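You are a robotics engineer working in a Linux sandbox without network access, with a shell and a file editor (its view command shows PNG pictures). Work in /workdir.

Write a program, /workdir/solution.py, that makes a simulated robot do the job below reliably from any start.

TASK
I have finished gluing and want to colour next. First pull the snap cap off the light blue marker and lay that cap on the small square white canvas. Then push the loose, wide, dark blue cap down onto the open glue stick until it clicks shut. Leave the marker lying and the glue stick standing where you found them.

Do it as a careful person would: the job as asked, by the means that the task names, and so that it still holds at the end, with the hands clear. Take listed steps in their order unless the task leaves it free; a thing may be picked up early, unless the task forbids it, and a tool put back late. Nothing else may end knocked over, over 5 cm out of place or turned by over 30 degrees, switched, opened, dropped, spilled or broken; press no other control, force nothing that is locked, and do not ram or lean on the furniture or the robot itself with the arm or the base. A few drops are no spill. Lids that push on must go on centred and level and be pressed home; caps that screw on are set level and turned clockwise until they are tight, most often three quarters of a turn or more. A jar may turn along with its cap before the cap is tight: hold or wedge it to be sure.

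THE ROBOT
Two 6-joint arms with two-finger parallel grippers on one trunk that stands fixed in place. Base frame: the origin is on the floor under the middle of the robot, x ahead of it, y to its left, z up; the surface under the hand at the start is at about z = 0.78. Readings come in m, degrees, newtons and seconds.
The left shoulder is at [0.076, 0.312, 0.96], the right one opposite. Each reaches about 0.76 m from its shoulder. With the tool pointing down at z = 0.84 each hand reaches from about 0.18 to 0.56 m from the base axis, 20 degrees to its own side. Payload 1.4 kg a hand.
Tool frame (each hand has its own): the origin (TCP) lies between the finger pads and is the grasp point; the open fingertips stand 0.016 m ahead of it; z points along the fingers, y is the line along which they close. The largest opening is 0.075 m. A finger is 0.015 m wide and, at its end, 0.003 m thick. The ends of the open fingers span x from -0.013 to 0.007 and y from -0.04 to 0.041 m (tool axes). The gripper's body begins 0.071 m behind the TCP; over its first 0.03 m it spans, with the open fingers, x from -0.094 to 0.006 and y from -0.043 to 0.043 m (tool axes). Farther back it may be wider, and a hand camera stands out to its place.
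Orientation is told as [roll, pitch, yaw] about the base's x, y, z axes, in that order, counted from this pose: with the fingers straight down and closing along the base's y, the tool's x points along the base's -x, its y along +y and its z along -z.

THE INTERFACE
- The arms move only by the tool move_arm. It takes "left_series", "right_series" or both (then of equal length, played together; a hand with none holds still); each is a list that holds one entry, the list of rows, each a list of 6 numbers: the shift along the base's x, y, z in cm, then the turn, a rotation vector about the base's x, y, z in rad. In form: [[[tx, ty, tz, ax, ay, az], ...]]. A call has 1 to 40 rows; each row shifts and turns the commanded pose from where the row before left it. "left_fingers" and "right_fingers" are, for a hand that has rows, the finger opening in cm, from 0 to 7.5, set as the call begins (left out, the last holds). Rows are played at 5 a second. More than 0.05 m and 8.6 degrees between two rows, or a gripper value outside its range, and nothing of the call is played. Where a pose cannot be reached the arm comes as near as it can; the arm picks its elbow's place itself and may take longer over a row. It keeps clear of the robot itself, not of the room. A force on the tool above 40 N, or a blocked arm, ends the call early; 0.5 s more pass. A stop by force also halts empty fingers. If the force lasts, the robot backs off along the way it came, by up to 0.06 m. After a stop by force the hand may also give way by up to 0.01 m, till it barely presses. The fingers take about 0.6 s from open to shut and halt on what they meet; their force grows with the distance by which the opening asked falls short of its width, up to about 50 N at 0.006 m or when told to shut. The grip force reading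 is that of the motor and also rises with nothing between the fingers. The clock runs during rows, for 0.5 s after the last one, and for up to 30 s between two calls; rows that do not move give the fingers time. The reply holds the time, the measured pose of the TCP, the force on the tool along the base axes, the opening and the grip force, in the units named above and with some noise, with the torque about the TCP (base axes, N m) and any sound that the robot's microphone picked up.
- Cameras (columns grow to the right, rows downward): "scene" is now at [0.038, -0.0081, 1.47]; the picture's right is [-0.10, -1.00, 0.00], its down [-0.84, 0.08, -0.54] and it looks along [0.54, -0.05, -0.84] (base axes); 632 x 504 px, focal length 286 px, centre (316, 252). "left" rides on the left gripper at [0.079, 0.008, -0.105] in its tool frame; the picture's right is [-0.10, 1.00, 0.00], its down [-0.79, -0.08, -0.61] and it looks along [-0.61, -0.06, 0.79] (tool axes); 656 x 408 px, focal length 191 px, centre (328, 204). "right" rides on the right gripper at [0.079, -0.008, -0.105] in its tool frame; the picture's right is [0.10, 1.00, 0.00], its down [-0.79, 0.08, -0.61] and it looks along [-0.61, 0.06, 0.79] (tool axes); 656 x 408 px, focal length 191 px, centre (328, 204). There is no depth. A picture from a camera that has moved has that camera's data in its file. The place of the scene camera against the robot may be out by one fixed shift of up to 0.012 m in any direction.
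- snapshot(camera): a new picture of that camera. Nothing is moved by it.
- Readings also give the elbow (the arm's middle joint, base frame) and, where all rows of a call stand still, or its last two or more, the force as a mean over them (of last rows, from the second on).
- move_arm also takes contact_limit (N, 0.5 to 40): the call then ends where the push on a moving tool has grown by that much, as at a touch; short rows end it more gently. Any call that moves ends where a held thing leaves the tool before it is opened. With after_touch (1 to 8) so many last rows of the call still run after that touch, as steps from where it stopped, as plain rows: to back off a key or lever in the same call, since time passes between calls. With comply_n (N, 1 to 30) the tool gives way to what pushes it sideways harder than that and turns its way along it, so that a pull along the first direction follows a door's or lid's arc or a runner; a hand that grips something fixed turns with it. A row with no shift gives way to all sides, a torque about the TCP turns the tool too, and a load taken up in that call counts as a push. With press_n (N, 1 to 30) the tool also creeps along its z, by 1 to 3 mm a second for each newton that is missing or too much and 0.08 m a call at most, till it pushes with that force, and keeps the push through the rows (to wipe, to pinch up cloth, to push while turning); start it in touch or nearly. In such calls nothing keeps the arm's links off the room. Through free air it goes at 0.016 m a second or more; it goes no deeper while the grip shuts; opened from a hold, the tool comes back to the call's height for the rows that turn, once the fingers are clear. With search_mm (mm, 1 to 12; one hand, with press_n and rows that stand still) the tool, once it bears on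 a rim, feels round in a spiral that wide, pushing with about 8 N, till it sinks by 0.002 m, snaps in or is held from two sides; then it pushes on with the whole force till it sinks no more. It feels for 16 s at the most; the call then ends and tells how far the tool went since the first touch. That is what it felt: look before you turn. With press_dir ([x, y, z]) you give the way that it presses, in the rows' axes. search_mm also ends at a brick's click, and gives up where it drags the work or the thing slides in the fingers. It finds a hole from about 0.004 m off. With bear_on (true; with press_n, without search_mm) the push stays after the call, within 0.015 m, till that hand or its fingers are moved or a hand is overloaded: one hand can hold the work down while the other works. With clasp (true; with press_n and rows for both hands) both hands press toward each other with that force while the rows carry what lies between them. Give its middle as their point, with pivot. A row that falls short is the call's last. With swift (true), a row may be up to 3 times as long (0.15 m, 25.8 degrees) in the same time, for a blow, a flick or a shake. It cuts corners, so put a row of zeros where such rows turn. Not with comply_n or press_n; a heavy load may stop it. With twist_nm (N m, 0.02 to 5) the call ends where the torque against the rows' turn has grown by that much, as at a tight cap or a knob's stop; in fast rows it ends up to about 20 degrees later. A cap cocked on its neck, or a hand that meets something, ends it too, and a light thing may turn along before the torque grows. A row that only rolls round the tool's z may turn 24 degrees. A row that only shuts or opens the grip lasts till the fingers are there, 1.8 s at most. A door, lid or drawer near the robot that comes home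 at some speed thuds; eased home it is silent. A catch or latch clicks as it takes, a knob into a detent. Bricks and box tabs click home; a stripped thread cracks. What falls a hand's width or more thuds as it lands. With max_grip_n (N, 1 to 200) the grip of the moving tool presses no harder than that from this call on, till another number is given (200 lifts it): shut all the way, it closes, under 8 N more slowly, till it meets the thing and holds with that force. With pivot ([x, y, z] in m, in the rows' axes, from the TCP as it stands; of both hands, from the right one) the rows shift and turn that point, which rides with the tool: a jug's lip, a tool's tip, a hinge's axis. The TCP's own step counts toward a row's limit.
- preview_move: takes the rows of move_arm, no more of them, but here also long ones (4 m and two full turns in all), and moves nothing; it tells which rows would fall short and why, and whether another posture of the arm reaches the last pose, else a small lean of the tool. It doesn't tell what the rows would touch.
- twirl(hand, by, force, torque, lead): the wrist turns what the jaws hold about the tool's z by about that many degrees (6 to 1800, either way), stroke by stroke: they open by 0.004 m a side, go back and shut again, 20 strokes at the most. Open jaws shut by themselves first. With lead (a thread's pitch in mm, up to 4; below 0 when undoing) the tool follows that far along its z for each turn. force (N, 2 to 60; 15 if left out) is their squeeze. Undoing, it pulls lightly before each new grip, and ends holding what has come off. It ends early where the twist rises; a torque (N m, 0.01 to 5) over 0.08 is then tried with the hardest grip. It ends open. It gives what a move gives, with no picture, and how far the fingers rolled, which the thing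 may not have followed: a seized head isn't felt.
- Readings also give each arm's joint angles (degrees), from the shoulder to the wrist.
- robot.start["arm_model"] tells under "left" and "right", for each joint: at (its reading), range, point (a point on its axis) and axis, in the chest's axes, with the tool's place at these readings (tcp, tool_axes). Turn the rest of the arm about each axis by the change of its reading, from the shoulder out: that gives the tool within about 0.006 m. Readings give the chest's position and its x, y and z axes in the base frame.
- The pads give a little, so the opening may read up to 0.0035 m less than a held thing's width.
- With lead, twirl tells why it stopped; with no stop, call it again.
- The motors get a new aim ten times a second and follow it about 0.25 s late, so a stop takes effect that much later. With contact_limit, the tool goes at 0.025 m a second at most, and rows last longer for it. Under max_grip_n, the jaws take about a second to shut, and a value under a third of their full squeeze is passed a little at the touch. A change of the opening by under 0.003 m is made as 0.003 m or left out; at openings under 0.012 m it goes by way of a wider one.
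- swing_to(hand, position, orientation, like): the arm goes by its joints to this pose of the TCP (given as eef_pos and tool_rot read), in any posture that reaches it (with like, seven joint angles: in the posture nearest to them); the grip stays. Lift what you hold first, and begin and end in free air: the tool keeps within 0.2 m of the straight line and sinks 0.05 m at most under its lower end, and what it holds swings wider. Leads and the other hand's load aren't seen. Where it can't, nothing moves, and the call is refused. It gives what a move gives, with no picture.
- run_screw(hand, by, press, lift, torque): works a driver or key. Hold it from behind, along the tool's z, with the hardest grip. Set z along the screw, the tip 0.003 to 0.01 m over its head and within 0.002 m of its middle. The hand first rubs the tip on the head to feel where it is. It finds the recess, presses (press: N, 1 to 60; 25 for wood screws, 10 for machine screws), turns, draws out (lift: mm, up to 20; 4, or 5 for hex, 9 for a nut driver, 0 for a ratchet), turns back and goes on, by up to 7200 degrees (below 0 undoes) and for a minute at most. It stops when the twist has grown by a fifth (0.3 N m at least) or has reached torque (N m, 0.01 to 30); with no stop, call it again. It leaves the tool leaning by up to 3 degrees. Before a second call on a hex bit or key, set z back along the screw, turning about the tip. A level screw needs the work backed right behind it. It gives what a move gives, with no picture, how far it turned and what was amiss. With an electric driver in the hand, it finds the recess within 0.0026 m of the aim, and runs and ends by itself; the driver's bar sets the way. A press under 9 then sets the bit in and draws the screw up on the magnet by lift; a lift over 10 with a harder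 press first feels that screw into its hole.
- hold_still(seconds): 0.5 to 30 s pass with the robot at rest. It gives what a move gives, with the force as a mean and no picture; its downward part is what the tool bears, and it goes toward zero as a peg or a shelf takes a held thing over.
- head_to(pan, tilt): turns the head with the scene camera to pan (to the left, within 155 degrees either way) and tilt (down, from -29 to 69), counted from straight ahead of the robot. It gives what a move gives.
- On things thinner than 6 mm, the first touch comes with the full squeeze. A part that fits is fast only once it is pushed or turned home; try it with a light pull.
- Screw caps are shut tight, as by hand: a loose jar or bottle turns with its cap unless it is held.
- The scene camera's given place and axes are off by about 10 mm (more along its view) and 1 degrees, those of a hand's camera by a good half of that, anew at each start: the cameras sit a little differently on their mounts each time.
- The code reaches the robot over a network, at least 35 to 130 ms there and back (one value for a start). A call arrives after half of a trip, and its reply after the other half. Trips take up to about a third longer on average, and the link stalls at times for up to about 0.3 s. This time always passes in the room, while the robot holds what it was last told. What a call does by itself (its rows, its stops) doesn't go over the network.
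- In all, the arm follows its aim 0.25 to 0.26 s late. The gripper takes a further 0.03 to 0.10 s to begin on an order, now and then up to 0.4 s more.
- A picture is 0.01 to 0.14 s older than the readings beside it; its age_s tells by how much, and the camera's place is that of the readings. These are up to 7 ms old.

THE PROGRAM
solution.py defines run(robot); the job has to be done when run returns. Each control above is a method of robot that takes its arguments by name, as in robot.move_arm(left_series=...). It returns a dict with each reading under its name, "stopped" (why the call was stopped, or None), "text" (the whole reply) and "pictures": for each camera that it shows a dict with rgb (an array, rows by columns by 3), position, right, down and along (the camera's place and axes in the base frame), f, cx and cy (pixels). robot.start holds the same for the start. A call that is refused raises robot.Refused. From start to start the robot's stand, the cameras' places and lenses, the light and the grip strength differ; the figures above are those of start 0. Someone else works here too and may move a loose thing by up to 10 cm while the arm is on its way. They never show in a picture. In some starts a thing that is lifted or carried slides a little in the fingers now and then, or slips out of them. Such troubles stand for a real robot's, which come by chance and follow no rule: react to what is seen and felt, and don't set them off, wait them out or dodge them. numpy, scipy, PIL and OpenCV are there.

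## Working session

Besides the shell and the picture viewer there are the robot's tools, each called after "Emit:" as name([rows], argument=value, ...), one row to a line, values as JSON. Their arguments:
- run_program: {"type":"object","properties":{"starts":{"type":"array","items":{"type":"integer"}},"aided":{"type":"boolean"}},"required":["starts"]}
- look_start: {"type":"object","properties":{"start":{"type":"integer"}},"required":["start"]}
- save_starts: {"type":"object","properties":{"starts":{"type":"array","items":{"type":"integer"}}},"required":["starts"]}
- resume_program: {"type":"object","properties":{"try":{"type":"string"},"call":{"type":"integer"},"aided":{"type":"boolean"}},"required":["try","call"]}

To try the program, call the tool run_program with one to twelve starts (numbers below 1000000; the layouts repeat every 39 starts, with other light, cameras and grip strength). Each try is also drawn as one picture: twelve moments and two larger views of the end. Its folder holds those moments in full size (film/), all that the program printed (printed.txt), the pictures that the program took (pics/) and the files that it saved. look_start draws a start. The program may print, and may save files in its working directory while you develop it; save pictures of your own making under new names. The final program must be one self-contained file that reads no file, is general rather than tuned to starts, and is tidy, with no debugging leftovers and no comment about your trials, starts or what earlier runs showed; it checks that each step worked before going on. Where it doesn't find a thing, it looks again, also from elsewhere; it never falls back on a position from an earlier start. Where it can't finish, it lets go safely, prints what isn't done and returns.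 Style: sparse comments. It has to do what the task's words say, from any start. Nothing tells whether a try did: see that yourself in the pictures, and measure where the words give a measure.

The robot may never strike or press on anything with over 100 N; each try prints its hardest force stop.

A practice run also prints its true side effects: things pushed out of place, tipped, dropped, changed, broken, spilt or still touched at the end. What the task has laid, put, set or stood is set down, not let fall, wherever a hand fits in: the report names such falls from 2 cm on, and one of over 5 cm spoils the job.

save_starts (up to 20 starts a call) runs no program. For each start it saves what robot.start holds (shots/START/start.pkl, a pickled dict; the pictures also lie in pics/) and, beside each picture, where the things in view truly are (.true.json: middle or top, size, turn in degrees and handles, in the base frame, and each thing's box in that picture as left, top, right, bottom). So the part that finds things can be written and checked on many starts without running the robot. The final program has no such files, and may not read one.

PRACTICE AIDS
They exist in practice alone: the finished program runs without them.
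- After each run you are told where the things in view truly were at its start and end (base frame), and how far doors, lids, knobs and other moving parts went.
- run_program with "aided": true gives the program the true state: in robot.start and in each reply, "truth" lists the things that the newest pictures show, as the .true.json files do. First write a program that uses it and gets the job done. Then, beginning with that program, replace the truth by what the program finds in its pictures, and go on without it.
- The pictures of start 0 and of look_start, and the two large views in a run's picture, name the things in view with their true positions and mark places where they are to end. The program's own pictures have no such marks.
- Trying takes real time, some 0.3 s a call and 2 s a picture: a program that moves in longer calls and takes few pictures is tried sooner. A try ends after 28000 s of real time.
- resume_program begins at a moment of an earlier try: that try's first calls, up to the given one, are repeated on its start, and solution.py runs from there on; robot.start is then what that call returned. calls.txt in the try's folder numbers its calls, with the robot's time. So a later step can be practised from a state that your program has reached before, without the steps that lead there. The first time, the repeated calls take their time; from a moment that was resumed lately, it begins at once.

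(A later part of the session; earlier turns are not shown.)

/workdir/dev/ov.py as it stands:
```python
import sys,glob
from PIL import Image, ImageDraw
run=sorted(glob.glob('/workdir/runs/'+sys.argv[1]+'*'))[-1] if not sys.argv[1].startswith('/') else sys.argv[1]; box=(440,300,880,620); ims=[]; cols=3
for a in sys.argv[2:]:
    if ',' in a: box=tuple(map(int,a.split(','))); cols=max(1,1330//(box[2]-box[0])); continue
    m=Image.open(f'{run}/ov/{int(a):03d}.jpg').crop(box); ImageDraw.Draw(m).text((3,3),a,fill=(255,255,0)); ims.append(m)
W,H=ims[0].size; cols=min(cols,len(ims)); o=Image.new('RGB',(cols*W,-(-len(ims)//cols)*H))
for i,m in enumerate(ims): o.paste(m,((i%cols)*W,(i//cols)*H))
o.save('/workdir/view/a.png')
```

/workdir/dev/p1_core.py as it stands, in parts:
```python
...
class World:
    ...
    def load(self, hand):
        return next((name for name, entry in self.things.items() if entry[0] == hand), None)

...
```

Emit:
run_program(starts=[0,1,2,4,6,7], aided=true)

```text
start 0: the program ran to its end; ended at 179 s after 107 calls; force stops 0; side effects: none; picture: runs/007_start0/film.png
truly, at the start (base frame, m): marker middle [0.466, 0.25, 0.787], turned -90.0 degrees; glue stick middle [0.46, -0.02, 0.823], turned -90.0 degrees; glue stick cap middle [0.47, -0.1, 0.793], turned -90.0 degrees; small canvas middle [0.34, 0.12, 0.788], turned -90.0 degrees; ink bottle cap middle [0.568, 0.021, 0.829], turned -140.0 degrees; ink bottle middle [0.568, 0.021, 0.806], turned -140.0 degrees; marker cap middle [0.526, 0.25, 0.787], turned -90.0 degrees; burnisher middle [0.618, 0.555, 0.783], turned -3.0 degrees
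truly, at the end (base frame, m): marker middle [0.468, 0.248, 0.787], turned -91.0 degrees; glue stick middle [0.46, -0.02, 0.823], turned -90.0 degrees; marker cap middle [0.341, 0.122, 0.803], turned -179.0 degrees; small canvas middle [0.34, 0.121, 0.788], turned -90.0 degrees; glue stick cap middle [0.46, -0.02, 0.863], turned -56.0 degrees
truly, parts that move: press platen slides from 0 (shut) to 41 (open) mm: 0 at the start, 0 to 0 on the way, 0 at the end; screw handle turns from 0 (shut) to 360 (open) degrees: 0 at the start, 0 to 0 on the way, 0 at the end

start 1: the program ran to its end; ended at 148 s after 87 calls; force stops 1, the hardest at 40 N; side effects: glue stick/cap is still touched; picture: runs/007_start1/film.png
truly, at the start (base frame, m): marker middle [0.566, 0.2, 0.787], turned -90.0 degrees; glue stick middle [0.56, -0.07, 0.823], turned -90.0 degrees; small canvas middle [0.44, 0.07, 0.788], turned -90.0 degrees; glue stick cap middle [0.57, -0.15, 0.793], turned -90.0 degrees
truly, at the end (base frame, m): marker middle [0.568, 0.196, 0.787], turned -91.0 degrees; glue stick middle [0.562, -0.069, 0.824], turned -90.0 degrees; glue stick cap middle [0.557, -0.069, 0.88], turned -54.0 degrees; marker cap middle [0.443, 0.071, 0.803], turned -180.0 degrees; small canvas middle [0.443, 0.07, 0.788], turned -90.0 degrees; ink bottle cap middle [0.668, -0.029, 0.829], turned -140.0 degrees; ink bottle middle [0.668, -0.029, 0.806], turned -140.0 degrees; marker middle [0.763, -0.021, 0.787], turned -73.0 degrees; marker cap middle [0.82, -0.003, 0.787], turned -73.0 degrees; cream card panel middle [0.821, 0.09, 0.781], its own corners [[0.724, 0.102, 0.781], [0.775, 0.003, 0.781], [0.919, 0.077, 0.781], [0.868, 0.176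, 0.781]], 100% lying open; dictionary page middle [0.807, 0.152, 0.781], its own corners [[0.697, 0.215, 0.781], [0.718, 0.061, 0.783], [0.917, 0.09, 0.783], [0.897, 0.242, 0.781]], 100% lying open; white journal card middle [0.781, 0.259, 0.781], its own corners [[0.682, 0.333, 0.781], [0.676, 0.194, 0.781], [0.879, 0.185, 0.781], [0.885, 0.324, 0.781]], 100% lying open; bear picture card middle [0.905, -0.135, 0.781], its own corners [[0.864, -0.096, 0.782], [0.857, -0.165, 0.781], [0.946, -0.175, 0.781], [0.953, -0.105, 0.782]], 100% lying open
truly, parts that move: press platen slides from 0 (shut) to 41 (open) mm: 0 at the start, 0 to 0 on the way, 0 at the end; screw handle turns from 0 (shut) to 360 (open) degrees: 0 at the start, 0 to 0 on the way, 0 at the end
run_path>.Setback: a move was stopped: stopped in row 2 (right hand): the force on the tool passed its limit at 40 N (the readings are from after the stop); the commanded pose is now the measured one

start 2: the program ran to its end; ended at 184 s after 115 calls; force stops 0; side effects: none; picture: runs/007_start2/film.png
truly, at the start (base frame, m): marker middle [0.466, 0.2, 0.787], turned -90.0 degrees; glue stick middle [0.46, -0.07, 0.823], turned -90.0 degrees; glue stick cap middle [0.47, -0.15, 0.793], turned -90.0 degrees; small canvas middle [0.34, 0.07, 0.788], turned -90.0 degrees; ink bottle cap middle [0.568, -0.029, 0.829], turned -140.0 degrees; ink bottle middle [0.568, -0.029, 0.806], turned -140.0 degrees; burnisher middle [0.618, 0.505, 0.783], turned -3.0 degrees; marker cap middle [0.526, 0.2, 0.787], turned -90.0 degrees; marker middle [0.663, -0.021, 0.787], turned -73.0 degrees
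truly, at the end (base frame, m): marker middle [0.471, 0.198, 0.787], turned -90.0 degrees; glue stick middle [0.46, -0.07, 0.823], turned -90.0 degrees; marker cap middle [0.34, 0.071, 0.803], turned 180.0 degrees; small canvas middle [0.34, 0.071, 0.788], turned -90.0 degrees; glue stick cap middle [0.46, -0.07, 0.863], turned -55.0 degrees
truly, parts that move: press platen slides from 0 (shut) to 41 (open) mm: 0 at the start, 0 to 0 on the way, 0 at the end; screw handle turns from 0 (shut) to 360 (open) degrees: 0 at the start, 0 to 0 on the way, 0 at the end

start 4: the program ran to its end; ended at 168 s after 101 calls; force stops 0; side effects: none; picture: runs/007_start4/film.png
truly, at the start (base frame, m): marker middle [0.466, 0.25, 0.787], turned -90.0 degrees; glue stick middle [0.46, -0.02, 0.823], turned -90.0 degrees; glue stick cap middle [0.47, -0.1, 0.793], turned -90.0 degrees; small canvas middle [0.34, 0.12, 0.788], turned -90.0 degrees; ink bottle cap middle [0.568, 0.021, 0.829], turned -140.0 degrees; ink bottle middle [0.568, 0.021, 0.806], turned -140.0 degrees; marker cap middle [0.526, 0.25, 0.787], turned -90.0 degrees; burnisher middle [0.618, 0.555, 0.783], turned -3.0 degrees
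truly, at the end (base frame, m): marker middle [0.468, 0.245, 0.787], turned -91.0 degrees; glue stick middle [0.461, -0.02, 0.823], turned -90.0 degrees; marker cap middle [0.343, 0.122, 0.803], turned 178.0 degrees; small canvas middle [0.341, 0.122, 0.788], turned -90.0 degrees; glue stick cap middle [0.461, -0.02, 0.863], turned -57.0 degrees
truly, parts that move: press platen slides from 0 (shut) to 41 (open) mm: 0 at the start, 0 to 0 on the way, 0 at the end; screw handle turns from 0 (shut) to 360 (open) degrees: 0 at the start, 0 to 0 on the way, 0 at the end

start 6: the program ran to its end; ended at 176 s after 101 calls; force stops 0; side effects: none; picture: runs/007_start6/film.png
truly, at the start (base frame, m): marker middle [0.466, 0.2, 0.787], turned -90.0 degrees; glue stick middle [0.46, -0.07, 0.823], turned -90.0 degrees; glue stick cap middle [0.47, -0.15, 0.793], turned -90.0 degrees; small canvas middle [0.34, 0.07, 0.788], turned -90.0 degrees; ink bottle cap middle [0.568, -0.029, 0.829], turned -140.0 degrees; ink bottle middle [0.568, -0.029, 0.806], turned -140.0 degrees; burnisher middle [0.618, 0.505, 0.783], turned -3.0 degrees; marker cap middle [0.526, 0.2, 0.787], turned -90.0 degrees
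truly, at the end (base frame, m): marker middle [0.468, 0.197, 0.787], turned -91.0 degrees; glue stick middle [0.459, -0.069, 0.823], turned -90.0 degrees; marker cap middle [0.341, 0.072, 0.803], turned 180.0 degrees; small canvas middle [0.34, 0.07, 0.788], turned -90.0 degrees; glue stick cap middle [0.459, -0.069, 0.863], turned -44.0 degrees
truly, parts that move: press platen slides from 0 (shut) to 41 (open) mm: 0 at the start, 0 to 0 on the way, 0 at the end; screw handle turns from 0 (shut) to 360 (open) degrees: 0 at the start, 0 to 0 on the way, 0 at the end

start 7: the program ran to its end; ended at 183 s after 108 calls; force stops 0; side effects: none; picture: runs/007_start7/film.png
truly, at the start (base frame, m): marker middle [0.516, 0.2, 0.787], turned -90.0 degrees; glue stick middle [0.51, -0.07, 0.823], turned -90.0 degrees; glue stick cap middle [0.52, -0.15, 0.793], turned -90.0 degrees; small canvas middle [0.39, 0.07, 0.788], turned -90.0 degrees; ink bottle cap middle [0.618, -0.029, 0.829], turned -140.0 degrees; ink bottle middle [0.618, -0.029, 0.806], turned -140.0 degrees
truly, at the end (base frame, m): marker middle [0.519, 0.196, 0.787], turned -91.0 degrees; glue stick middle [0.511, -0.07, 0.823], turned -90.0 degrees; marker cap middle [0.392, 0.071, 0.803], turned 178.0 degrees; small canvas middle [0.391, 0.071, 0.788], turned -90.0 degrees; glue stick cap middle [0.511, -0.07, 0.863], turned -55.0 degrees
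truly, parts that move: press platen slides from 0 (shut) to 41 (open) mm: 0 at the start, 0 to 0 on the way, 0 at the end; screw handle turns from 0 (shut) to 360 (open) degrees: 0 at the start, 0 to 0 on the way, 0 at the end
```

```bash
cd /workdir; tail -n +14 runs/007_start1/log.txt | cut -c1-170 | grep -v '^  File\|^    ' ; python3 - <<'E'
import pickle
s,c=pickle.load(open('runs/007_start1/calls.pkl','rb'))
for n in (80,82,83,84):
    if c[n-1][0]=='move_arm': print(n,[l for l in c[n-1][2]['text'].split('\n') if l.startswith('right')])
E
```

```text
12 look l canvas,lid,marker,stick dtool [ 0.5 -0.2 -0.4] 0.4 canvas[445.4  66.2 780.0]
13 t29 rise<travel<approach<take<unca l tcp [457.2  53.5 913.3] lag [0 1 0] Fz-2 w75.0  miss [ 0.3  0.1 -1.7] 0.5
14 t32 travel<approach<take<uncap l tcp [521.4 192.9 914.0] lag [ 0 -1 -5] Fz-0 w46.0  miss [ 0.4 -0.6 -1.0] 0.6
15 t34 travel<approach<take<uncap l tcp [520.3 193.6 885.6] lag [1 0 8] Fz2 w46.0  miss [-0.8  0.0  2.3] 0.3
16 look l canvas,lid,marker,stick dtool [ 1.0 -1.1  3.0] 1.4 marker[573.8 193.5 787.2]
17 t36 approach<take<uncap l tcp [516.6 196.3 827.8] lag [2 0 6] Fz2 w46.0  miss [ 0.0  2.7 -0.5] 0.5
18 look l canvas,lid,marker,stick dtool [-0.1 -0.5  0.9] 0.1 marker[573.6 193.4 787.2]
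19 t38 approach<take<uncap l tcp [517.0 193.4 805.8] lag [3 1 6] Fz2 w46.0  miss [ 0.6 -0.1 -0.5] 0.1
20 look l canvas,lid,marker,stick dtool [-0.1 -0.3  0.1] 0.2 marker[573.5 193.3 787.2]
21 t40 approach<take<uncap l tcp [516.4 192.1 798.1] lag [3 0 6] Fz3 w46.0  miss [ 0.0 -1.2 -0.2] 0.2
22 look l canvas,lid,marker,stick dtool [0.7 0.4 0.2] 0.1 marker[573.6 192.8 787.2]
23 t42 grip<close_on<take<uncap l tcp [517.0 192.9 798.3] lag [3 0 6] Fz2 w13.6 
24 t44 rise<uncap l tcp [517.8 192.4 829.4] lag [ -3   1 -10] Fz-3 w13.6  miss [ 0.8 -0.5 -0.6] 0.1
25 look l canvas,lid,marker,stick dtool [-0.2 -0.0  0.6] 0.0 marker@l[573.8 193.1 819.2]
26 t51 uncap l tcp [445.2 177.3 829.6] lag [0 2 1] Fz0 w13.6  miss [ 1.3 -0.3  0.2] 0.5
27 look l canvas,marker,stick dtool [ 2.9 -0.2  1.5] 0.6 marker@l[447.7 121.3 820.6]
28 t57 travel<approach<uncap r tcp [448.5  54.8 918.3] lag [ 1 -2  5] Fz-2 w46.0  miss [ 1.4 -1.9  2.1] 0.3
29 look r canvas,marker dtool [ 0.3 -0.4  0.5] 0.2 marker@l[447.5 121.0 820.2]
30 t60 approach<uncap r tcp [447.1  55.7 860.7] lag [ 3 -1  8] Fz2 w46.0  miss [ 0.2 -0.8 -0.3] 0.2
31 look r canvas,marker dtool [ 0.3 -0.5  0.5] 0.3 marker@l[447.4 121.5 820.0]
32 t62 approach<uncap r tcp [446.3  57.5 838.4] lag [2 1 8] Fz2 w46.0  miss [-0.7  0.5 -0.3] 0.1
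33 look r canvas,marker dtool [ 0.3 -0.9  0.4] 0.1 marker@l[447.3 121.6 819.9]
34 t63 approach<uncap r tcp [446.1  57.0 831.1] lag [3 0 8] Fz1 w46.0  miss [-0.7 -0.1  0.6] 0.1
35 look r canvas,marker dtool [-0.5  0.0  0.4] 0.1 marker@l[447.4 121.7 819.8]
36 t66 grip<close_on<uncap r tcp [444.6  57.4 829.6] lag [3 0 6] Fz2 w13.6 
37 t68 uncap l tcp [444.2 184.6 831.7] lag [ -4 -19   2] Fz1 w13.6 
37 t68 uncap r tcp [442.1  56.8 828.8] lag [ 2 25  7] Fz0 w13.6 
38 t70 uncap l tcp [444.8 186.0 833.7] lag [ -3 -30   3] Fz-1 w13.6 
38 t70 uncap r tcp [442.9  55.7 833.8] lag [ 3 36 12] Fz-0 w14.0 
39 t71 uncap l tcp [449.6 225.1 829.4] lag [ 1 -2  0] Fz-0 w13.6  heard: pop
39 t71 uncap r tcp [438.2  12.8 819.1] lag [ 0  4 -4] Fz-2 w13.8  heard: pop
40 look r canvas dtool [0.5 0.3 0.0] 0.1 canvas[444.3  64.2 779.9] barrel@l[449.1 185.4 819.2] cap@r[438.4  21.5 808.4]
41 t73 lay<lay_cap r tcp [446.1  53.6 829.4] lag [ 0 -1  3] Fz-0 w13.8  miss [ 1.4 -2.3 -1.3] 0.4
42 look r canvas dtool [ 0.1 -0.6  0.4] 0.1 barrel@l[449.1 185.6 819.2] cap@r[445.9  61.4 819.1]
43 t75 lay<lay_cap r tcp [445.0  55.6 822.4] lag [3 1 9] Fz2 w13.8  miss [ 0.4 -0.3  0.7] 0.2
44 look r canvas dtool [ 0.2 -0.2  0.0] 0.0 barrel@l[449.1 185.6 819.2] cap@r[444.9  63.7 811.8]
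45 t77 lay<lay_cap r tcp [444.7  55.6 813.4] lag [ 3  1 14] Fz4 w13.8  miss [ 0.1 -0.3  4.7] 0.2
46 t78 grip<release<lay<lay_cap r tcp [443.7  55.7 812.0] lag [ 2  1 13] Fz3 w37.6 
47 t81 rise<lay<lay_cap r tcp [443.9  56.0 871.2] lag [ -2  -1 -11] Fz-3 w37.8  miss [ 0.2  0.3 -0.7] 0.2
48 look r barrel,canvas,cap dtool [-3.3  1.3 -0.5] 0.3 barrel@l[446.0 187.9 817.7] cap[443.8  63.0 805.9]
49 t83 rise<park<lay_cap r tcp [442.6  58.6 917.7] lag [ 1  0 -8] Fz0 w37.8  miss [2.1 1.3 2.7] 0.2
50 t89 park<lay_cap r tcp [ 233.9 -339.2  989.3] lag [3 1 0] Fz1 w74.8 
51 t96 lay<return_barrel l tcp [515.8 197.9 832.0] lag [-2  2  1] Fz-1 w13.4  miss [-1.0  3.6  0.2] 0.3
52 look l barrel,lid,stick dtool [-0.2 -0.7  0.7] 0.1 barrel@l[556.1 198.4 822.5]
53 t98 lay<return_barrel l tcp [516.7 193.5 805.1] lag [4 2 7] Fz2 w13.4  miss [0.6 0.9 0.3] 0.2
54 look l barrel,lid,stick dtool [-0.4 -0.7  0.3] 0.1 barrel@l[556.2 193.2 796.1]
55 t100 lay<return_barrel l tcp [519.0 191.9 803.0] lag [ 6  0 18] Fz5 w13.4  miss [ 2.2 -0.5 11.6] 0.8
56 t102 grip<release<lay<return_barrel l tcp [517.6 192.6 798.1] lag [ 5  1 13] Fz6 w38.4 
57 t105 rise<lay<return_barrel l tcp [517.5 193.1 859.9] lag [-4  3 -9] Fz-2 w38.4  miss [-0.1  0.5  1.8] 0.2
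58 look l barrel,cap,lid,stick dtool [0.4 0.0 0.2] 0.2 barrel[556.3 192.2 790.0]
59 t107 rise<park<return_barrel l tcp [518.3 193.3 917.0] lag [-2  4 -9] Fz-2 w38.4  miss [0.4 0.1 2.0] 0.0
60 t111 park<return_barrel l tcp [240.1 358.7 991.6] lag [1 3 0] Fz0 w75.0 
61 t116 travel<approach<take<close_sti r tcp [ 573.4 -157.2  914.3] lag [ 2 -2  4] Fz-3 w54.8  miss [ 2.3 -3.3 -0.7] 0.5
62 t117 travel<approach<take<close_sti r tcp [ 571.8 -153.3  885.0] lag [ 0 -2 -9] Fz1 w54.8  miss [ 0.7  0.6 -1.1] 0.3
63 look r lid,stick dtool [-1.3  2.0 -1.7] 0.4 lid[ 573.4 -154.4  791.8]
64 t120 approach<take<close_stick r tcp [ 571.7 -152.1  828.8] lag [3 2 7] Fz2 w54.8  miss [ 0.3  2.0 -2.3] 0.1
65 look r lid,stick dtool [0.1 0.9 0.8] 0.1 lid[ 573.2 -154.5  791.8]
66 t122 approach<take<close_stick r tcp [ 569.8 -151.6  809.1] lag [2 3 8] Fz2 w54.8  miss [-1.5  2.5  0.0] 0.3
67 look r lid,stick dtool [ 0.5 -0.4  0.4] 0.1 lid[ 573.0 -154.4  791.8]
68 t123 approach<take<close_stick r tcp [ 570.5 -153.0  801.1] lag [2 3 8] Fz1 w54.8  miss [-0.5  1.1  0.0] 0.3
69 look r lid,stick dtool [-0.1  0.2  0.2] 0.1 lid[ 572.9 -154.4  791.8]
70 t127 grip<close_on<take<close_stick r tcp [ 569.6 -152.9  798.3] lag [1 3 5] Fz0 w25.6 
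71 t129 rise<close_stick r tcp [ 570.2 -153.7  819.9] lag [ -3   1 -12] Fz-2 w25.6  miss [ 0.6 -0.8 -0.1] 0.3
72 look r lid,stick dtool [-0.5 -0.0 -0.3] 0.1 lid@r[ 570.1 -153.7  815.3]
73 t131 rise<close_stick r tcp [ 570.0 -153.7  906.1] lag [ 0 -1  4] Fz-2 w25.6  miss [ 0.3 -0.0  0.8] 0.3
74 t135 close_stick r tcp [568.7 -76.6 903.3] lag [ 5 -2  8] Fz1 w25.6  miss [ 5.1 -1.6  3.9] 1.4
75 look r lid dtool [ 0.0  0.0 -0.0] 0.0 stick[563.8 -74.7 822.6] lid@r[568.3 -77.0 898.0] rel [  4.8  -2.0 106.2]
76 t140 travel<close_stick l tcp [517.7  33.2 917.6] lag [0 4 5] Fz-1 w75.0  miss [0.8 3.0 2.6] 0.5
77 t142 travel<close_stick l tcp [516.5  30.9 896.0] lag [3 3 9] Fz1 w75.0  miss [-0.4  0.6  1.0] 0.2
78 look l canvas,cap,stick dtool [-2.2  2.3 -0.6] 0.8 stick[564.1 -74.5 822.7] lid@r[565.7 -77.9 895.0] rel [  1.7  -3.2 103.2]
79 t144 close_stick r tcp [565.6 -73.2 890.7] lag [2 0 6] Fz4 w25.6  miss [1.0 0.9 1.3] 0.5
80 look r barrel,canvas,lid dtool [-0.3 -4.3 -2.5] 0.2 lid@r[565.2 -77.8 882.6] rel [ 1.4 -3.4 90.9]
81 look l canvas,cap,stick dtool [-0.3 -0.2 -0.1] 0.1 lid@r[565.3 -77.8 882.7] rel [ 1.5 -3.4 90.9]
82 t145 settle<close_stick r tcp [564.0 -76.8 887.4] lag [ 0 -4  6] Fz-4 w25.6  miss [-0.3 -3.0 -0.2] 0.7
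83 t146 settle<close_stick r tcp [564.0 -76.7 887.6] lag [ 1 -5  6] Fz-4 w25.6  miss [-0.3 -2.9 -0.1] 0.7
   !! SETBACK a move was stopped: stopped in row 2 (right hand): the force on the tool passed its limit at 40 N (the readings are from after the stop); the commanded pose
84 t147 settle<close_stick r tcp [568.3 -75.2 889.2] lag [ 6 -4  7] Fz3 w25.6 stopped in row 2 (right hand): the force on the tool passed its limit at 40 N (the readings 
Traceback (most recent call last):
<run_path>.Setback: a move was stopped: stopped in row 2 (right hand): the force on the tool passed its limit at 40 N (the readings are from after the stop); the commande

cpu 10
82 ['right_eef_pos: [0.5568, -0.0605, 0.8961]', 'right_tool_rot: [-0.6, -21.7, 24.2]', 'right_contact_force: [-27.6, -14.2, -3.8]', 'right_torque: [0.02, -0.04, 0.02]', 'right_gripper_width: 0.0256', 'right_grasp_force: 28.0', 'right_joint angles: [26.0, 65.7, 0.0, 22.6, 70.0, 91.3, 1.6]', 'right_elbow: [0.294, -0.186, 1.0689]', "right joints allow a turn about the tool's z of: [20.0, -30.0]"]
83 ['right_eef_pos: [0.5568, -0.0604, 0.8962]', 'right_tool_rot: [-0.6, -21.7, 24.2]', 'right_contact_force: [-29.8, -15.3, -4.2]', 'right_torque: [0.03, -0.1, 0.05]', 'right_gripper_width: 0.0256', 'right_grasp_force: 27.4', 'right_joint angles: [26.0, 65.7, 0.0, 22.6, 70.0, 91.3, 1.6]', 'right_elbow: [0.294, -0.186, 1.0689]', "right joints allow a turn about the tool's z of: [20.0, -30.0]"]
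84 ['right_eef_pos: [0.5614, -0.059, 0.898]', 'right_tool_rot: [-0.7, -22.8, 24.2]', 'right_contact_force: [6.2, 2.8, 3.4]', 'right_torque: [-0.04, 0.03, -0.01]', 'right_gripper_width: 0.0256', 'right_grasp_force: 27.4', 'right_joint angles: [26.0, 66.1, 0.0, 21.7, 69.4, 91.4, 1.6]', 'right_elbow: [0.2951, -0.1861, 1.0669]', "right hand out of reach, approached as far as the arm can: row 2 (row 2: the arm can't take that pose from this posture; short by 0.004 m and 0.0 degrees)", "right joints allow a turn about the tool's z of: [120.0, -40.0]"]
```

```bash
cd /workdir; python3 dev/ov.py 007_start1 440,280,880,700 75 78 80 81 42 48; for s in 0 2 4 6 7; do echo == $s; grep -n 'SETBACK\|heard\|cpu' runs/007_start$s/log.txt | cut -c1-120; grep 'rel \|close_stick r\|settle<close' runs/007_start$s/log.txt | tail -n +4 | grep -v '^.*press\|push' | cut -c1-150 | tail -22; done
```

```text
== 0
44:40 t71 uncap l tcp [349.6 270.7 832.7] lag [-1 -2  1] Fz1 w13.7  heard: pop
45:40 t71 uncap r tcp [347.9  87.3 827.6] lag [-1  3 -2] Fz0 w14.1  heard: pop
114:97 t160 push<press<close_stick r tcp [466.2 -21.6 868.1] lag [13 10 38] Fz9 w25.8  heard: snap
126:cpu 10
74 t129 rise<close_stick r tcp [474.3 -98.9 820.4] lag [-4  0 -8] Fz-3 w25.8  miss [0.2 0.4 0.4] 0.2
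76 t132 rise<close_stick r tcp [ 474.6 -100.7  899.1] lag [-1  2 -3] Fz-2 w25.8  miss [-0.0 -0.8 -6.2] 0.8
77 t135 close_stick r tcp [468.7 -20.4 907.4] lag [ 3 -2  6] Fz-1 w25.8  miss [ 2.8 -2.8  4.5] 1.0
78 look r barrel,canvas,cap,lid,stick dtool [-1.7 -0.3  0.1] 0.3 stick[465.1 -17.4 822.7] lid@r[467.4 -20.6 900.8] rel [  2.2  -3.1 109.0]
81 look l canvas,lid,stick dtool [ 0.9  0.8 -1.4] 0.4 stick[464.9 -17.4 822.7] lid@r[467.4 -19.4 899.3] rel [  2.8  -2.5 107.6]
82 t143 close_stick r tcp [463.2 -16.5 890.8] lag [-1  1 -6] Fz-1 w25.8  miss [-1.5  2.2 -0.9] 0.5
83 look r barrel,canvas,cap,lid,stick dtool [-0.1  0.2  0.2] 0.1 lid@r[463.4 -15.0 883.5] rel [-1.6  2.5 91.7]
84 look l canvas,lid,stick dtool [-0.1 -0.0  0.3] 0.1 lid@r[463.4 -14.9 883.3] rel [-1.5  2.5 91.5]
85 t145 settle<close_stick r tcp [464.2 -19.1 887.5] lag [-1  0 -7] Fz-2 w25.8  miss [-0.5 -0.2 -2.2] 0.2
86 t146 settle<close_stick r tcp [465.1 -18.5 892.1] lag [1 1 5] Fz-1 w25.8  miss [0.4 0.4 2.5] 0.2
87 t148 settle<close_stick r tcp [463.7 -19.2 884.6] lag [0 1 1] Fz0 w25.8  miss [-1.0 -0.2 -5.1] 0.5
88 t149 settle<close_stick r tcp [466.0 -18.8 891.2] lag [ 0  0 -4] Fz1 w25.8  miss [1.3 0.1 1.5] 0.2
89 look r barrel,canvas,cap,lid,stick dtool [-0.2  0.1 -0.1] 0.1 lid@r[466.0 -17.3 883.5] rel [ 1.0  0.2 91.7]
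90 look l canvas,lid,stick dtool [-0.5 -0.4  0.2] 0.1 lid@r[466.0 -17.2 883.3] rel [ 1.1  0.2 91.5]
91 t152 close_stick r tcp [464.2 -17.7 879.2] lag [-1  1 -5] Fz0 w25.8  miss [-0.7  1.3 -0.1] 0.1
92 t154 close_stick r tcp [465.3 -18.2 877.6] lag [-1  2  5] Fz3 w25.8  miss [0.4 0.8 9.3] 0.9
93 look l canvas,lid,stick dtool [-0.0 -0.3 -0.1] 0.0 lid@r[465.3 -16.7 870.4] rel [ 0.6  0.8 78.6]
101 t166 grip<release<close_stick r tcp [466.2 -20.5 868.9] lag [ 2 -2  5] Fz0 w49.8 
102 t169 close_stick r tcp [462.0 -25.9 912.4] lag [ 0  2 -1] Fz-1 w49.8  miss [-0.2  2.2 -5.8] 0.4
103 look l canvas,lid,stick dtool [ 0.8 -0.7 -0.1] 0.0 rel [-0.4  0.1 71.1]
104 look r barrel,canvas,cap,lid,stick dtool [-0.1 -0.0  0.1] 0.1 rel [-0.4  0.2 71.1]
107 t179 park<close_stick r tcp [ 239.0 -336.9  986.8] lag [4 0 0] Fz1 w74.9 
== 2
46:41 t71 uncap l tcp [345.3 221.7 828.0] lag [ 1 -4 -1] Fz-1 w13.4  heard: pop
47:41 t71 uncap r tcp [346.6  31.1 822.7] lag [-1  2 -2] Fz-1 w13.8  heard: pop
123:104 t164 push<press<close_stick r tcp [464.4 -69.8 873.2] lag [10  6 45] Fz13 w25.6  heard: snap
136:cpu 10
85 look l canvas,cap,lid,stick dtool [-0.0  0.0 -0.1] 0.0 lid@r[460.1 -64.8 883.0] rel [-2.0  1.8 91.3]
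86 t144 settle<close_stick r tcp [465.0 -66.2 897.7] lag [-1  0  5] Fz-1 w25.6  miss [1.8 1.2 3.1] 0.7
87 t145 settle<close_stick r tcp [462.6 -68.3 894.2] lag [0 1 6] Fz0 w25.6  miss [-0.6 -0.8 -0.4] 0.1
88 t146 settle<close_stick r tcp [462.4 -67.7 895.8] lag [0 0 5] Fz-1 w25.6  miss [-0.8 -0.3  1.1] 0.2
89 t148 settle<close_stick r tcp [462.5 -67.6 895.6] lag [-2 -1  6] Fz-0 w25.6  miss [-0.7 -0.1  1.0] 0.1
90 look r barrel,canvas,cap,lid,stick dtool [ 0.3 -0.9  0.2] 0.1 lid@r[461.6 -67.7 883.3] rel [-0.5 -1.1 91.6]
91 look l canvas,cap,lid,stick dtool [-0.1  0.0 -0.0] 0.0 lid@r[461.5 -67.7 883.3] rel [-0.5 -1.1 91.6]
92 t149 settle<close_stick r tcp [462.9 -68.2 895.8] lag [0 0 6] Fz1 w25.6  miss [-0.4 -0.8  1.3] 0.3
93 t150 settle<close_stick r tcp [463.1 -68.7 895.2] lag [-2 -1 -3] Fz-2 w25.6  miss [-0.2 -1.4  0.6] 0.1
94 t152 settle<close_stick r tcp [463.1 -67.2 896.9] lag [ 0 -2  6] Fz-0 w25.6  miss [-0.2  0.2  2.4] 0.2
95 t153 settle<close_stick r tcp [463.4 -67.3 895.9] lag [1 0 8] Fz0 w25.6  miss [0.1 0.0 1.4] 0.2
96 look r barrel,canvas,cap,lid,stick dtool [-0.5  0.9 -0.1] 0.1 lid@r[461.7 -65.7 883.4] rel [-0.4  0.9 91.7]
97 look l canvas,cap,lid,stick dtool [ 0.2 -0.2  0.1] 0.0 lid@r[461.7 -65.6 883.3] rel [-0.3  1.0 91.6]
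98 t155 close_stick r tcp [462.9 -67.2 885.3] lag [-1  0 -2] Fz-0 w25.6  miss [-0.4  0.3  1.1] 0.0
99 t158 close_stick r tcp [462.7 -66.7 881.9] lag [ 1  1 16] Fz7 w25.6  miss [-0.6  0.8  8.7] 0.5
100 look l canvas,cap,lid,stick dtool [-0.0 -0.1 -0.1] 0.0 lid@r[461.5 -65.9 870.1] rel [-0.5  0.7 78.3]
108 t170 grip<release<close_stick r tcp [463.8 -67.3 867.6] lag [ 2 -1 10] Fz2 w49.6 
109 t173 close_stick r tcp [460.2 -75.1 906.5] lag [-1 -1 -5] Fz-0 w49.6  miss [ -0.1  -1.8 -10.6] 1.1
110 look l canvas,cap,lid,stick dtool [-0.0 -0.7 -0.1] 0.1 rel [ 0.3  0.5 71.0]
111 look r barrel,canvas,cap,lid,stick dtool [-0.3 -0.0 -0.1] 0.0 rel [ 0.2  0.5 70.9]
114 t180 rise<park<close_stick r tcp [460.2 -76.2 914.6] lag [-1 -1  0] Fz-3 w49.6  miss [-0.1 -0.5 -0.4] 0.1
115 t184 park<close_stick r tcp [ 235.6 -340.0  993.4] lag [3 0 4] Fz1 w74.6 
== 4
44:39 t69 uncap l tcp [347.4 271.9 832.9] lag [-1 -3  2] Fz1 w13.7  heard: pop
45:39 t69 uncap r tcp [342.0  78.3 822.1] lag [ 0  3 -3] Fz-1 w13.7  heard: pop
108:90 t149 push<press<close_stick r tcp [470.1 -10.7 868.0] lag [13 11 35] Fz12 w25.6  heard: snap
121:cpu 10
70 t121 grip<close_on<take<close_stick r tcp [473.4 -93.4 798.1] lag [0 2 3] Fz2 w25.9 
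71 t123 rise<close_stick r tcp [474.1 -92.8 821.0] lag [-3 -1 -9] Fz-2 w25.9  miss [0.6 0.6 1.0] 0.1
73 t126 rise<close_stick r tcp [475.4 -92.3 907.8] lag [-1  1 -8] Fz-1 w25.9  miss [1.3 1.0 2.5] 0.3
74 t130 close_stick r tcp [466.9 -16.5 901.0] lag [ 1 -1  4] Fz-2 w25.9  miss [ 2.0 -1.9  1.3] 0.7
75 look r barrel,canvas,cap,lid,stick dtool [-2.4 -0.7 -0.6] 0.4 stick[465.8 -13.7 822.6] lid@r[465.3 -16.8 896.5] rel [ -0.7  -3.0 104.7]
78 look l canvas,cap,stick dtool [-0.3  0.2 -1.7] 0.4 stick[465.7 -13.8 822.6] lid@r[465.3 -16.6 896.0] rel [ -0.5  -2.7 104.2]
79 t137 close_stick r tcp [465.6 -13.6 890.4] lag [ 0  0 -5] Fz1 w25.9  miss [0.7 0.8 2.5] 0.3
80 look r barrel,canvas,cap,lid,stick dtool [0.2 0.2 0.2] 0.0 lid@r[466.3 -13.2 887.0] rel [ 0.8  1.0 95.2]
81 look l canvas,cap,stick dtool [-0.1 -0.1  0.0] 0.0 lid@r[466.2 -13.3 887.0] rel [ 0.8  1.0 95.3]
82 t139 settle<close_stick r tcp [466.6 -13.5 890.4] lag [0 1 7] Fz1 w25.9  miss [1.3 0.7 4.7] 0.6
83 t141 settle<close_stick r tcp [465.8 -14.5 884.9] lag [2 1 6] Fz1 w25.9  miss [ 0.5 -0.3 -0.7] 0.2
84 look r barrel,canvas,cap,lid,stick dtool [-0.9  0.6  0.0] 0.1 lid@r[465.2 -13.9 881.4] rel [-0.4  0.3 89.6]
85 look l canvas,cap,stick dtool [-0.1 -0.1  0.0] 0.0 lid@r[465.2 -13.9 881.4] rel [-0.4  0.3 89.6]
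86 t143 close_stick r tcp [464.2 -13.5 883.7] lag [ 1  1 16] Fz7 w25.9  miss [-1.1  0.9  8.4] 0.7
87 t145 close_stick r tcp [464.9 -13.4 883.1] lag [ 2  2 28] Fz10 w25.9  miss [-0.4  0.9 18.8] 1.4
88 look l canvas,cap,stick dtool [-0.3 -0.2  0.1] 0.1 lid@r[465.3 -13.2 879.6] rel [-0.1  1.1 87.9]
94 t154 grip<release<close_stick r tcp [460.3 -19.2 845.3] lag [3 4 6] Fz1 w49.7 
95 t156 close_stick r tcp [454.3 -23.3 893.8] lag [ -1   1 -10] Fz-2 w49.7  miss [ 1.1  1.2 -0.8] 0.2
96 look l canvas,cap,lid,stick dtool [ 1.4  0.5 -0.1] 0.1 rel [-0.4  1.7 71.1]
97 look r barrel,canvas,cap,lid,stick dtool [-0.7 -1.5 -0.8] 0.2 rel [ 0.4  0.6 70.7]
100 t163 rise<park<close_stick r tcp [455.6 -23.1 910.4] lag [-1  2  0] Fz2 w49.7  miss [ 0.4  0.7 -4.6] 0.3
101 t168 park<close_stick r tcp [ 242.0 -336.3  991.0] lag [2 0 2] Fz0 w74.5 
== 6
42:38 t68 uncap l tcp [338.0 224.1 832.3] lag [ 0 -3  1] Fz-1 w13.3  heard: pop
43:38 t68 uncap r tcp [336.6  31.8 822.9] lag [ 0  3 -4] Fz-1 w13.9  heard: pop
109:91 t156 push<press<close_stick r tcp [458.9 -64.3 868.3] lag [ 5  2 25] Fz8 w25.4  heard: snap
121:cpu 10
65 t117 approach<take<close_stick r tcp [ 466.8 -140.8  808.0] lag [2 3 6] Fz1 w54.7  miss [-0.7  1.8 -0.3] 0.3
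67 t118 approach<take<close_stick r tcp [ 467.4 -140.7  800.1] lag [2 4 6] Fz1 w54.7  miss [ 0.0  2.0 -0.2] 0.3
72 t127 grip<close_on<take<close_stick r tcp [ 466.4 -142.8  799.1] lag [1 0 3] Fz2 w25.7 
73 t129 rise<close_stick r tcp [ 466.3 -142.7  819.9] lag [-3 -2 -9] Fz-2 w25.7  miss [-0.1  0.2 -0.1] 0.2
75 t132 rise<close_stick r tcp [ 467.2 -142.9  900.6] lag [ 1  0 -3] Fz-2 w25.7  miss [ 1.1  0.2 -4.7] 0.7
76 t136 close_stick r tcp [458.0 -64.5 905.5] lag [ 1 -2  4] Fz1 w25.4  miss [ 1.5 -0.7  3.0] 0.9
77 look r barrel,canvas,cap,stick dtool [-1.6  0.2  0.2] 0.3 stick[457.0 -62.9 822.6] lid@r[457.0 -63.5 898.3] rel [  0.0  -0.5 106.6]
80 look l canvas,cap,lid,stick dtool [-0.6  1.3 -1.1] 0.1 stick[457.1 -62.8 822.6] lid@r[454.6 -63.7 898.2] rel [ -2.4  -1.0 106.5]
81 t145 close_stick r tcp [456.4 -62.7 886.7] lag [-1  0  2] Fz-1 w25.4  miss [-2.4  1.0 -4.7] 1.0
82 look r barrel,canvas,cap,lid,stick dtool [ 0.1  0.2 -0.4] 0.1 lid@r[455.1 -62.8 878.9] rel [-2.1 -0.0 87.2]
83 look l canvas,lid,stick dtool [-0.0 -0.0  0.1] 0.0 lid@r[455.1 -62.6 878.9] rel [-2.1 -0.1 87.2]
84 t147 settle<close_stick r tcp [458.5 -62.6 889.6] lag [-1  1 -5] Fz-2 w25.4  miss [-0.1  0.6  0.1] 0.2
85 look r barrel,canvas,cap,lid,stick dtool [0.1 0.1 0.0] 0.0 lid@r[457.2 -62.3 882.4] rel [ 0.0  0.6 90.6]
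86 look l canvas,lid,stick dtool [-0.0 -0.0  0.0] 0.0 lid@r[457.2 -62.3 882.4] rel [ 0.1  0.6 90.7]
87 t150 close_stick r tcp [458.6 -63.5 878.0] lag [0 1 5] Fz2 w25.4  miss [-0.1 -0.2 -0.9] 0.2
88 t152 close_stick r tcp [459.0 -64.1 870.1] lag [1 0 7] Fz3 w25.4  miss [ 0.3 -0.8  2.1] 0.2
89 look l canvas,lid,stick dtool [ 0.0 -0.0 -0.0] 0.0 lid@r[457.3 -63.8 863.3] rel [ 0.1 -0.9 71.6]
95 t162 grip<release<close_stick r tcp [459.9 -65.4 869.8] lag [ 3 -4  8] Fz-1 w49.3 
96 t164 close_stick r tcp [459.1 -67.8 922.9] lag [-1  2  4] Fz-2 w49.3  miss [-0.2  2.1  3.2] 0.7
97 look l canvas,lid,stick dtool [ 0.5 -0.9  0.3] 0.1 rel [-0.6  0.8 71.2]
98 look r barrel,canvas,cap,lid,stick dtool [-0.7 -0.6  0.6] 0.2 rel [-0.2  0.5 71.0]
101 t176 park<close_stick r tcp [ 234.1 -332.0  988.2] lag [3 0 2] Fz2 w75.1 
== 7
46:41 t71 uncap l tcp [398.1 222.4 830.5] lag [ 2 -3  1] Fz-0 w13.7  heard: pop
47:41 t71 uncap r tcp [392.1  28.2 831.7] lag [ 1  1 -3] Fz-1 w14.1  heard: pop
117:98 t159 push<press<close_stick r tcp [511.3 -66.7 860.0] lag [43 23 87] Fz25 w25.5  heard: snap
129:cpu 10
70 t120 approach<take<close_stick r tcp [ 523.0 -143.9  801.4] lag [3 2 7] Fz2 w54.7  miss [-0.1  1.4  0.3] 0.2
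72 t123 grip<close_on<take<close_stick r tcp [ 522.1 -144.6  798.1] lag [2 1 4] Fz1 w25.5 
73 t125 rise<close_stick r tcp [ 522.2 -145.0  817.3] lag [ -3  -2 -10] Fz-3 w25.5  miss [ 0.1 -0.4 -2.7] 0.4
75 t128 rise<close_stick r tcp [ 521.6 -144.9  896.7] lag [ 0 -2 -5] Fz-3 w25.5  miss [-0.1  0.3 -8.6] 0.7
76 t131 close_stick r tcp [515.3 -69.3 903.5] lag [ 2 -3  4] Fz-1 w25.5  miss [ 2.0 -2.6  2.9] 0.5
77 look r barrel,canvas,cap,lid,stick dtool [-1.5  0.3  0.5] 0.3 stick[514.0 -65.7 822.6] lid@r[514.6 -68.6 899.7] rel [  0.4  -2.9 107.9]
80 look l canvas,cap,stick dtool [-0.4  0.8 -1.5] 0.4 stick[514.1 -65.7 822.6] lid@r[514.7 -68.3 899.6] rel [  0.5  -2.6 107.8]
81 t139 close_stick r tcp [512.1 -67.6 886.6] lag [ 0 -4 -9] Fz0 w25.5  miss [-1.2 -1.4 -1.7] 0.7
82 look r barrel,canvas,cap,lid,stick dtool [-0.1  0.2 -0.3] 0.1 lid@r[512.5 -67.0 882.1] rel [-1.7 -1.2 90.4]
83 look l canvas,cap,stick dtool [-0.0 -0.0 -0.0] 0.0 lid@r[512.5 -67.0 882.1] rel [-1.7 -1.2 90.4]
84 t141 settle<close_stick r tcp [514.9 -65.6 889.9] lag [ 2 -3  4] Fz-2 w25.5  miss [1.2 0.6 3.6] 0.5
85 t142 settle<close_stick r tcp [513.6 -65.9 885.8] lag [ 2 -2  4] Fz-0 w25.5  miss [-0.0  0.4 -0.5] 0.2
86 look r barrel,canvas,cap,lid,stick dtool [-0.1 -0.2  0.2] 0.0 lid@r[514.0 -65.6 881.8] rel [-0.3  0.2 90.1]
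87 look l canvas,cap,stick dtool [-0.1 -0.0  0.0] 0.0 lid@r[514.0 -65.6 881.8] rel [-0.3  0.2 90.1]
88 t145 close_stick r tcp [513.6 -65.9 876.2] lag [ 2 -1  5] Fz2 w25.5  miss [-0.2  0.3  0.4] 0.2
89 t146 close_stick r tcp [513.8 -66.0 875.6] lag [ 0 -1  5] Fz4 w25.5  miss [-0.0  0.2 10.7] 1.0
90 look l canvas,cap,stick dtool [ 0.0 -0.0 -0.2] 0.0 lid@r[514.3 -65.6 871.5] rel [ 0.2  0.3 79.8]
102 t169 grip<release<close_stick r tcp [516.7 -65.3 867.2] lag [-1 -2  7] Fz1 w49.4 
103 t172 close_stick r tcp [507.4 -71.0 918.5] lag [ 0  0 -8] Fz1 w49.4  miss [1.6 0.8 3.0] 0.5
104 look l canvas,cap,lid,stick dtool [ 0.8 -0.4  0.0] 0.0 rel [ 0.1  1.4 71.3]
105 look r barrel,canvas,cap,lid,stick dtool [-1.4 -0.3 -0.7] 0.2 rel [ 0.5  0.3 70.9]
108 t183 park<close_stick r tcp [ 241.5 -337.3  988.0] lag [ 4 -1  1] Fz2 w74.9 
```

View /workdir/view/a.png

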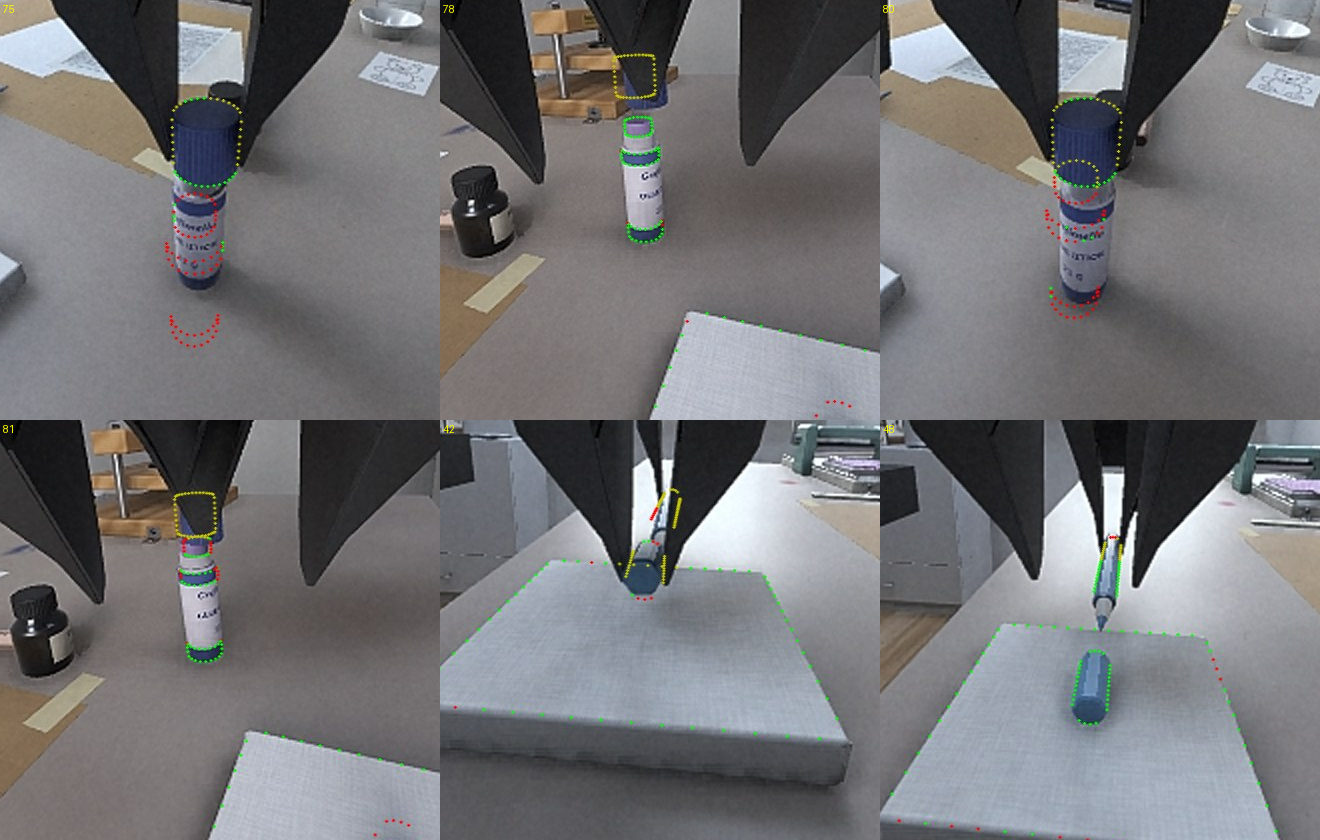

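```bash
cd /workdir; python3 - <<'E'
import pickle,re
s,c=pickle.load(open('runs/007_start1/calls.pkl','rb'))
last=None
for n in range(61,86):
    name,kw,r=c[n-1]
    if name=='move_arm':
        if 'right_series' in kw: print(n,r['right_eef_pos'],r['right_tool_rot'],r['right_joint angles'],r['right_contact_force'])
    else:
        print('    ',n,kw,[(t['name'][5:],t['centre'],t['tilt']) for t in r.get('truth',[]) if t['name'].startswith('glue')], 'age',r['pictures'][kw['camera']].get('age_s'))
E
```

```text
61 [0.569, -0.1452, 0.9202] [2.3, -24.0, -10.4] [17.7, 51.5, 0.0, 44.5, 61.6, 99.0, 25.8] [-12.3, -4.5, -2.8]
62 [0.5675, -0.141, 0.8911] [1.8, -23.8, -10.0] [18.2, 51.2, 0.0, 51.6, 55.2, 99.3, 26.0] [14.6, 4.5, 1.2]
     63 {'camera': 'right'} [('stick', [0.56, -0.07, 0.823], 0), ('stick cap', [0.57, -0.15, 0.793], 0)] age 0.048
64 [0.5695, -0.143, 0.8359] [1.9, -24.1, -10.0] [18.0, 52.7, 0.0, 61.6, 43.3, 99.3, 25.7] [1.8, 0.5, 2.1]
     65 {'camera': 'right'} [('stick', [0.56, -0.07, 0.823], 0), ('stick cap', [0.57, -0.15, 0.793], 0)] age 0.041
66 [0.5679, -0.1441, 0.8155] [2.0, -24.2, -10.0] [17.9, 53.3, 0.0, 65.2, 39.0, 99.3, 25.7] [0.5, 1.3, 1.6]
     67 {'camera': 'right'} [('stick', [0.56, -0.07, 0.823], 0), ('stick cap', [0.57, -0.15, 0.793], 0)] age 0.034
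68 [0.5683, -0.1452, 0.8071] [1.9, -23.9, -10.2] [17.8, 54.2, 0.0, 65.3, 38.3, 99.3, 25.8] [-0.2, 0.2, 1.4]
     69 {'camera': 'right'} [('stick', [0.56, -0.07, 0.823], 0), ('stick cap', [0.57, -0.15, 0.793], 0)] age 0.037
70 [0.5675, -0.1452, 0.8041] [2.0, -23.9, -10.4] [17.8, 54.3, 0.0, 66.0, 37.5, 99.3, 26.0] [-1.9, 0.2, 0.1]
71 [0.5679, -0.1456, 0.8267] [2.1, -23.6, -10.5] [17.7, 52.9, 0.0, 63.2, 41.9, 99.0, 25.9] [-0.9, 0.3, -2.1]
     72 {'camera': 'right'} [('stick', [0.56, -0.07, 0.823], 0), ('stick cap', [0.57, -0.15, 0.814], 0)] age 0.032
73 [0.5664, -0.1446, 0.9136] [2.2, -23.8, -10.3] [17.8, 50.7, 0.0, 47.4, 59.7, 99.0, 25.9] [-7.2, -2.1, -2.3]
74 [0.5616, -0.0642, 0.91] [0.4, -23.4, 23.2] [25.1, 64.1, 0.0, 22.8, 69.6, 90.3, 1.7] [-0.1, -0.7, 1.1]
     75 {'camera': 'right'} [('stick', [0.56, -0.07, 0.823], 0), ('stick cap', [0.552, -0.077, 0.88], 2)] age 0.024
     78 {'camera': 'left'} [('stick', [0.56, -0.07, 0.823], 0), ('stick cap', [0.555, -0.075, 0.889], 1)] age 0.02
79 [0.5585, -0.061, 0.8968] [-0.2, -22.1, 24.1] [25.7, 64.9, 0.0, 24.1, 68.9, 90.8, 1.5] [10.4, 4.0, 3.5]
     80 {'camera': 'right'} [('stick', [0.561, -0.069, 0.824], 2), ('stick cap', [0.556, -0.071, 0.88], 1)] age 0.023
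     81 {'camera': 'left'} [('stick', [0.561, -0.069, 0.824], 2), ('stick cap', [0.557, -0.07, 0.88], 1)] age 0.013
82 [0.5568, -0.0605, 0.8961] [-0.6, -21.7, 24.2] [26.0, 65.7, 0.0, 22.6, 70.0, 91.3, 1.6] [-27.6, -14.2, -3.8]
83 [0.5568, -0.0604, 0.8962] [-0.6, -21.7, 24.2] [26.0, 65.7, 0.0, 22.6, 70.0, 91.3, 1.6] [-29.8, -15.3, -4.2]
84 [0.5614, -0.059, 0.898] [-0.7, -22.8, 24.2] [26.0, 66.1, 0.0, 21.7, 69.4, 91.4, 1.6] [6.2, 2.8, 3.4]
     85 {'camera': 'left'} [('stick', [0.562, -0.069, 0.824], 3), ('stick cap', [0.557, -0.069, 0.88], 1)] age 0.039
```

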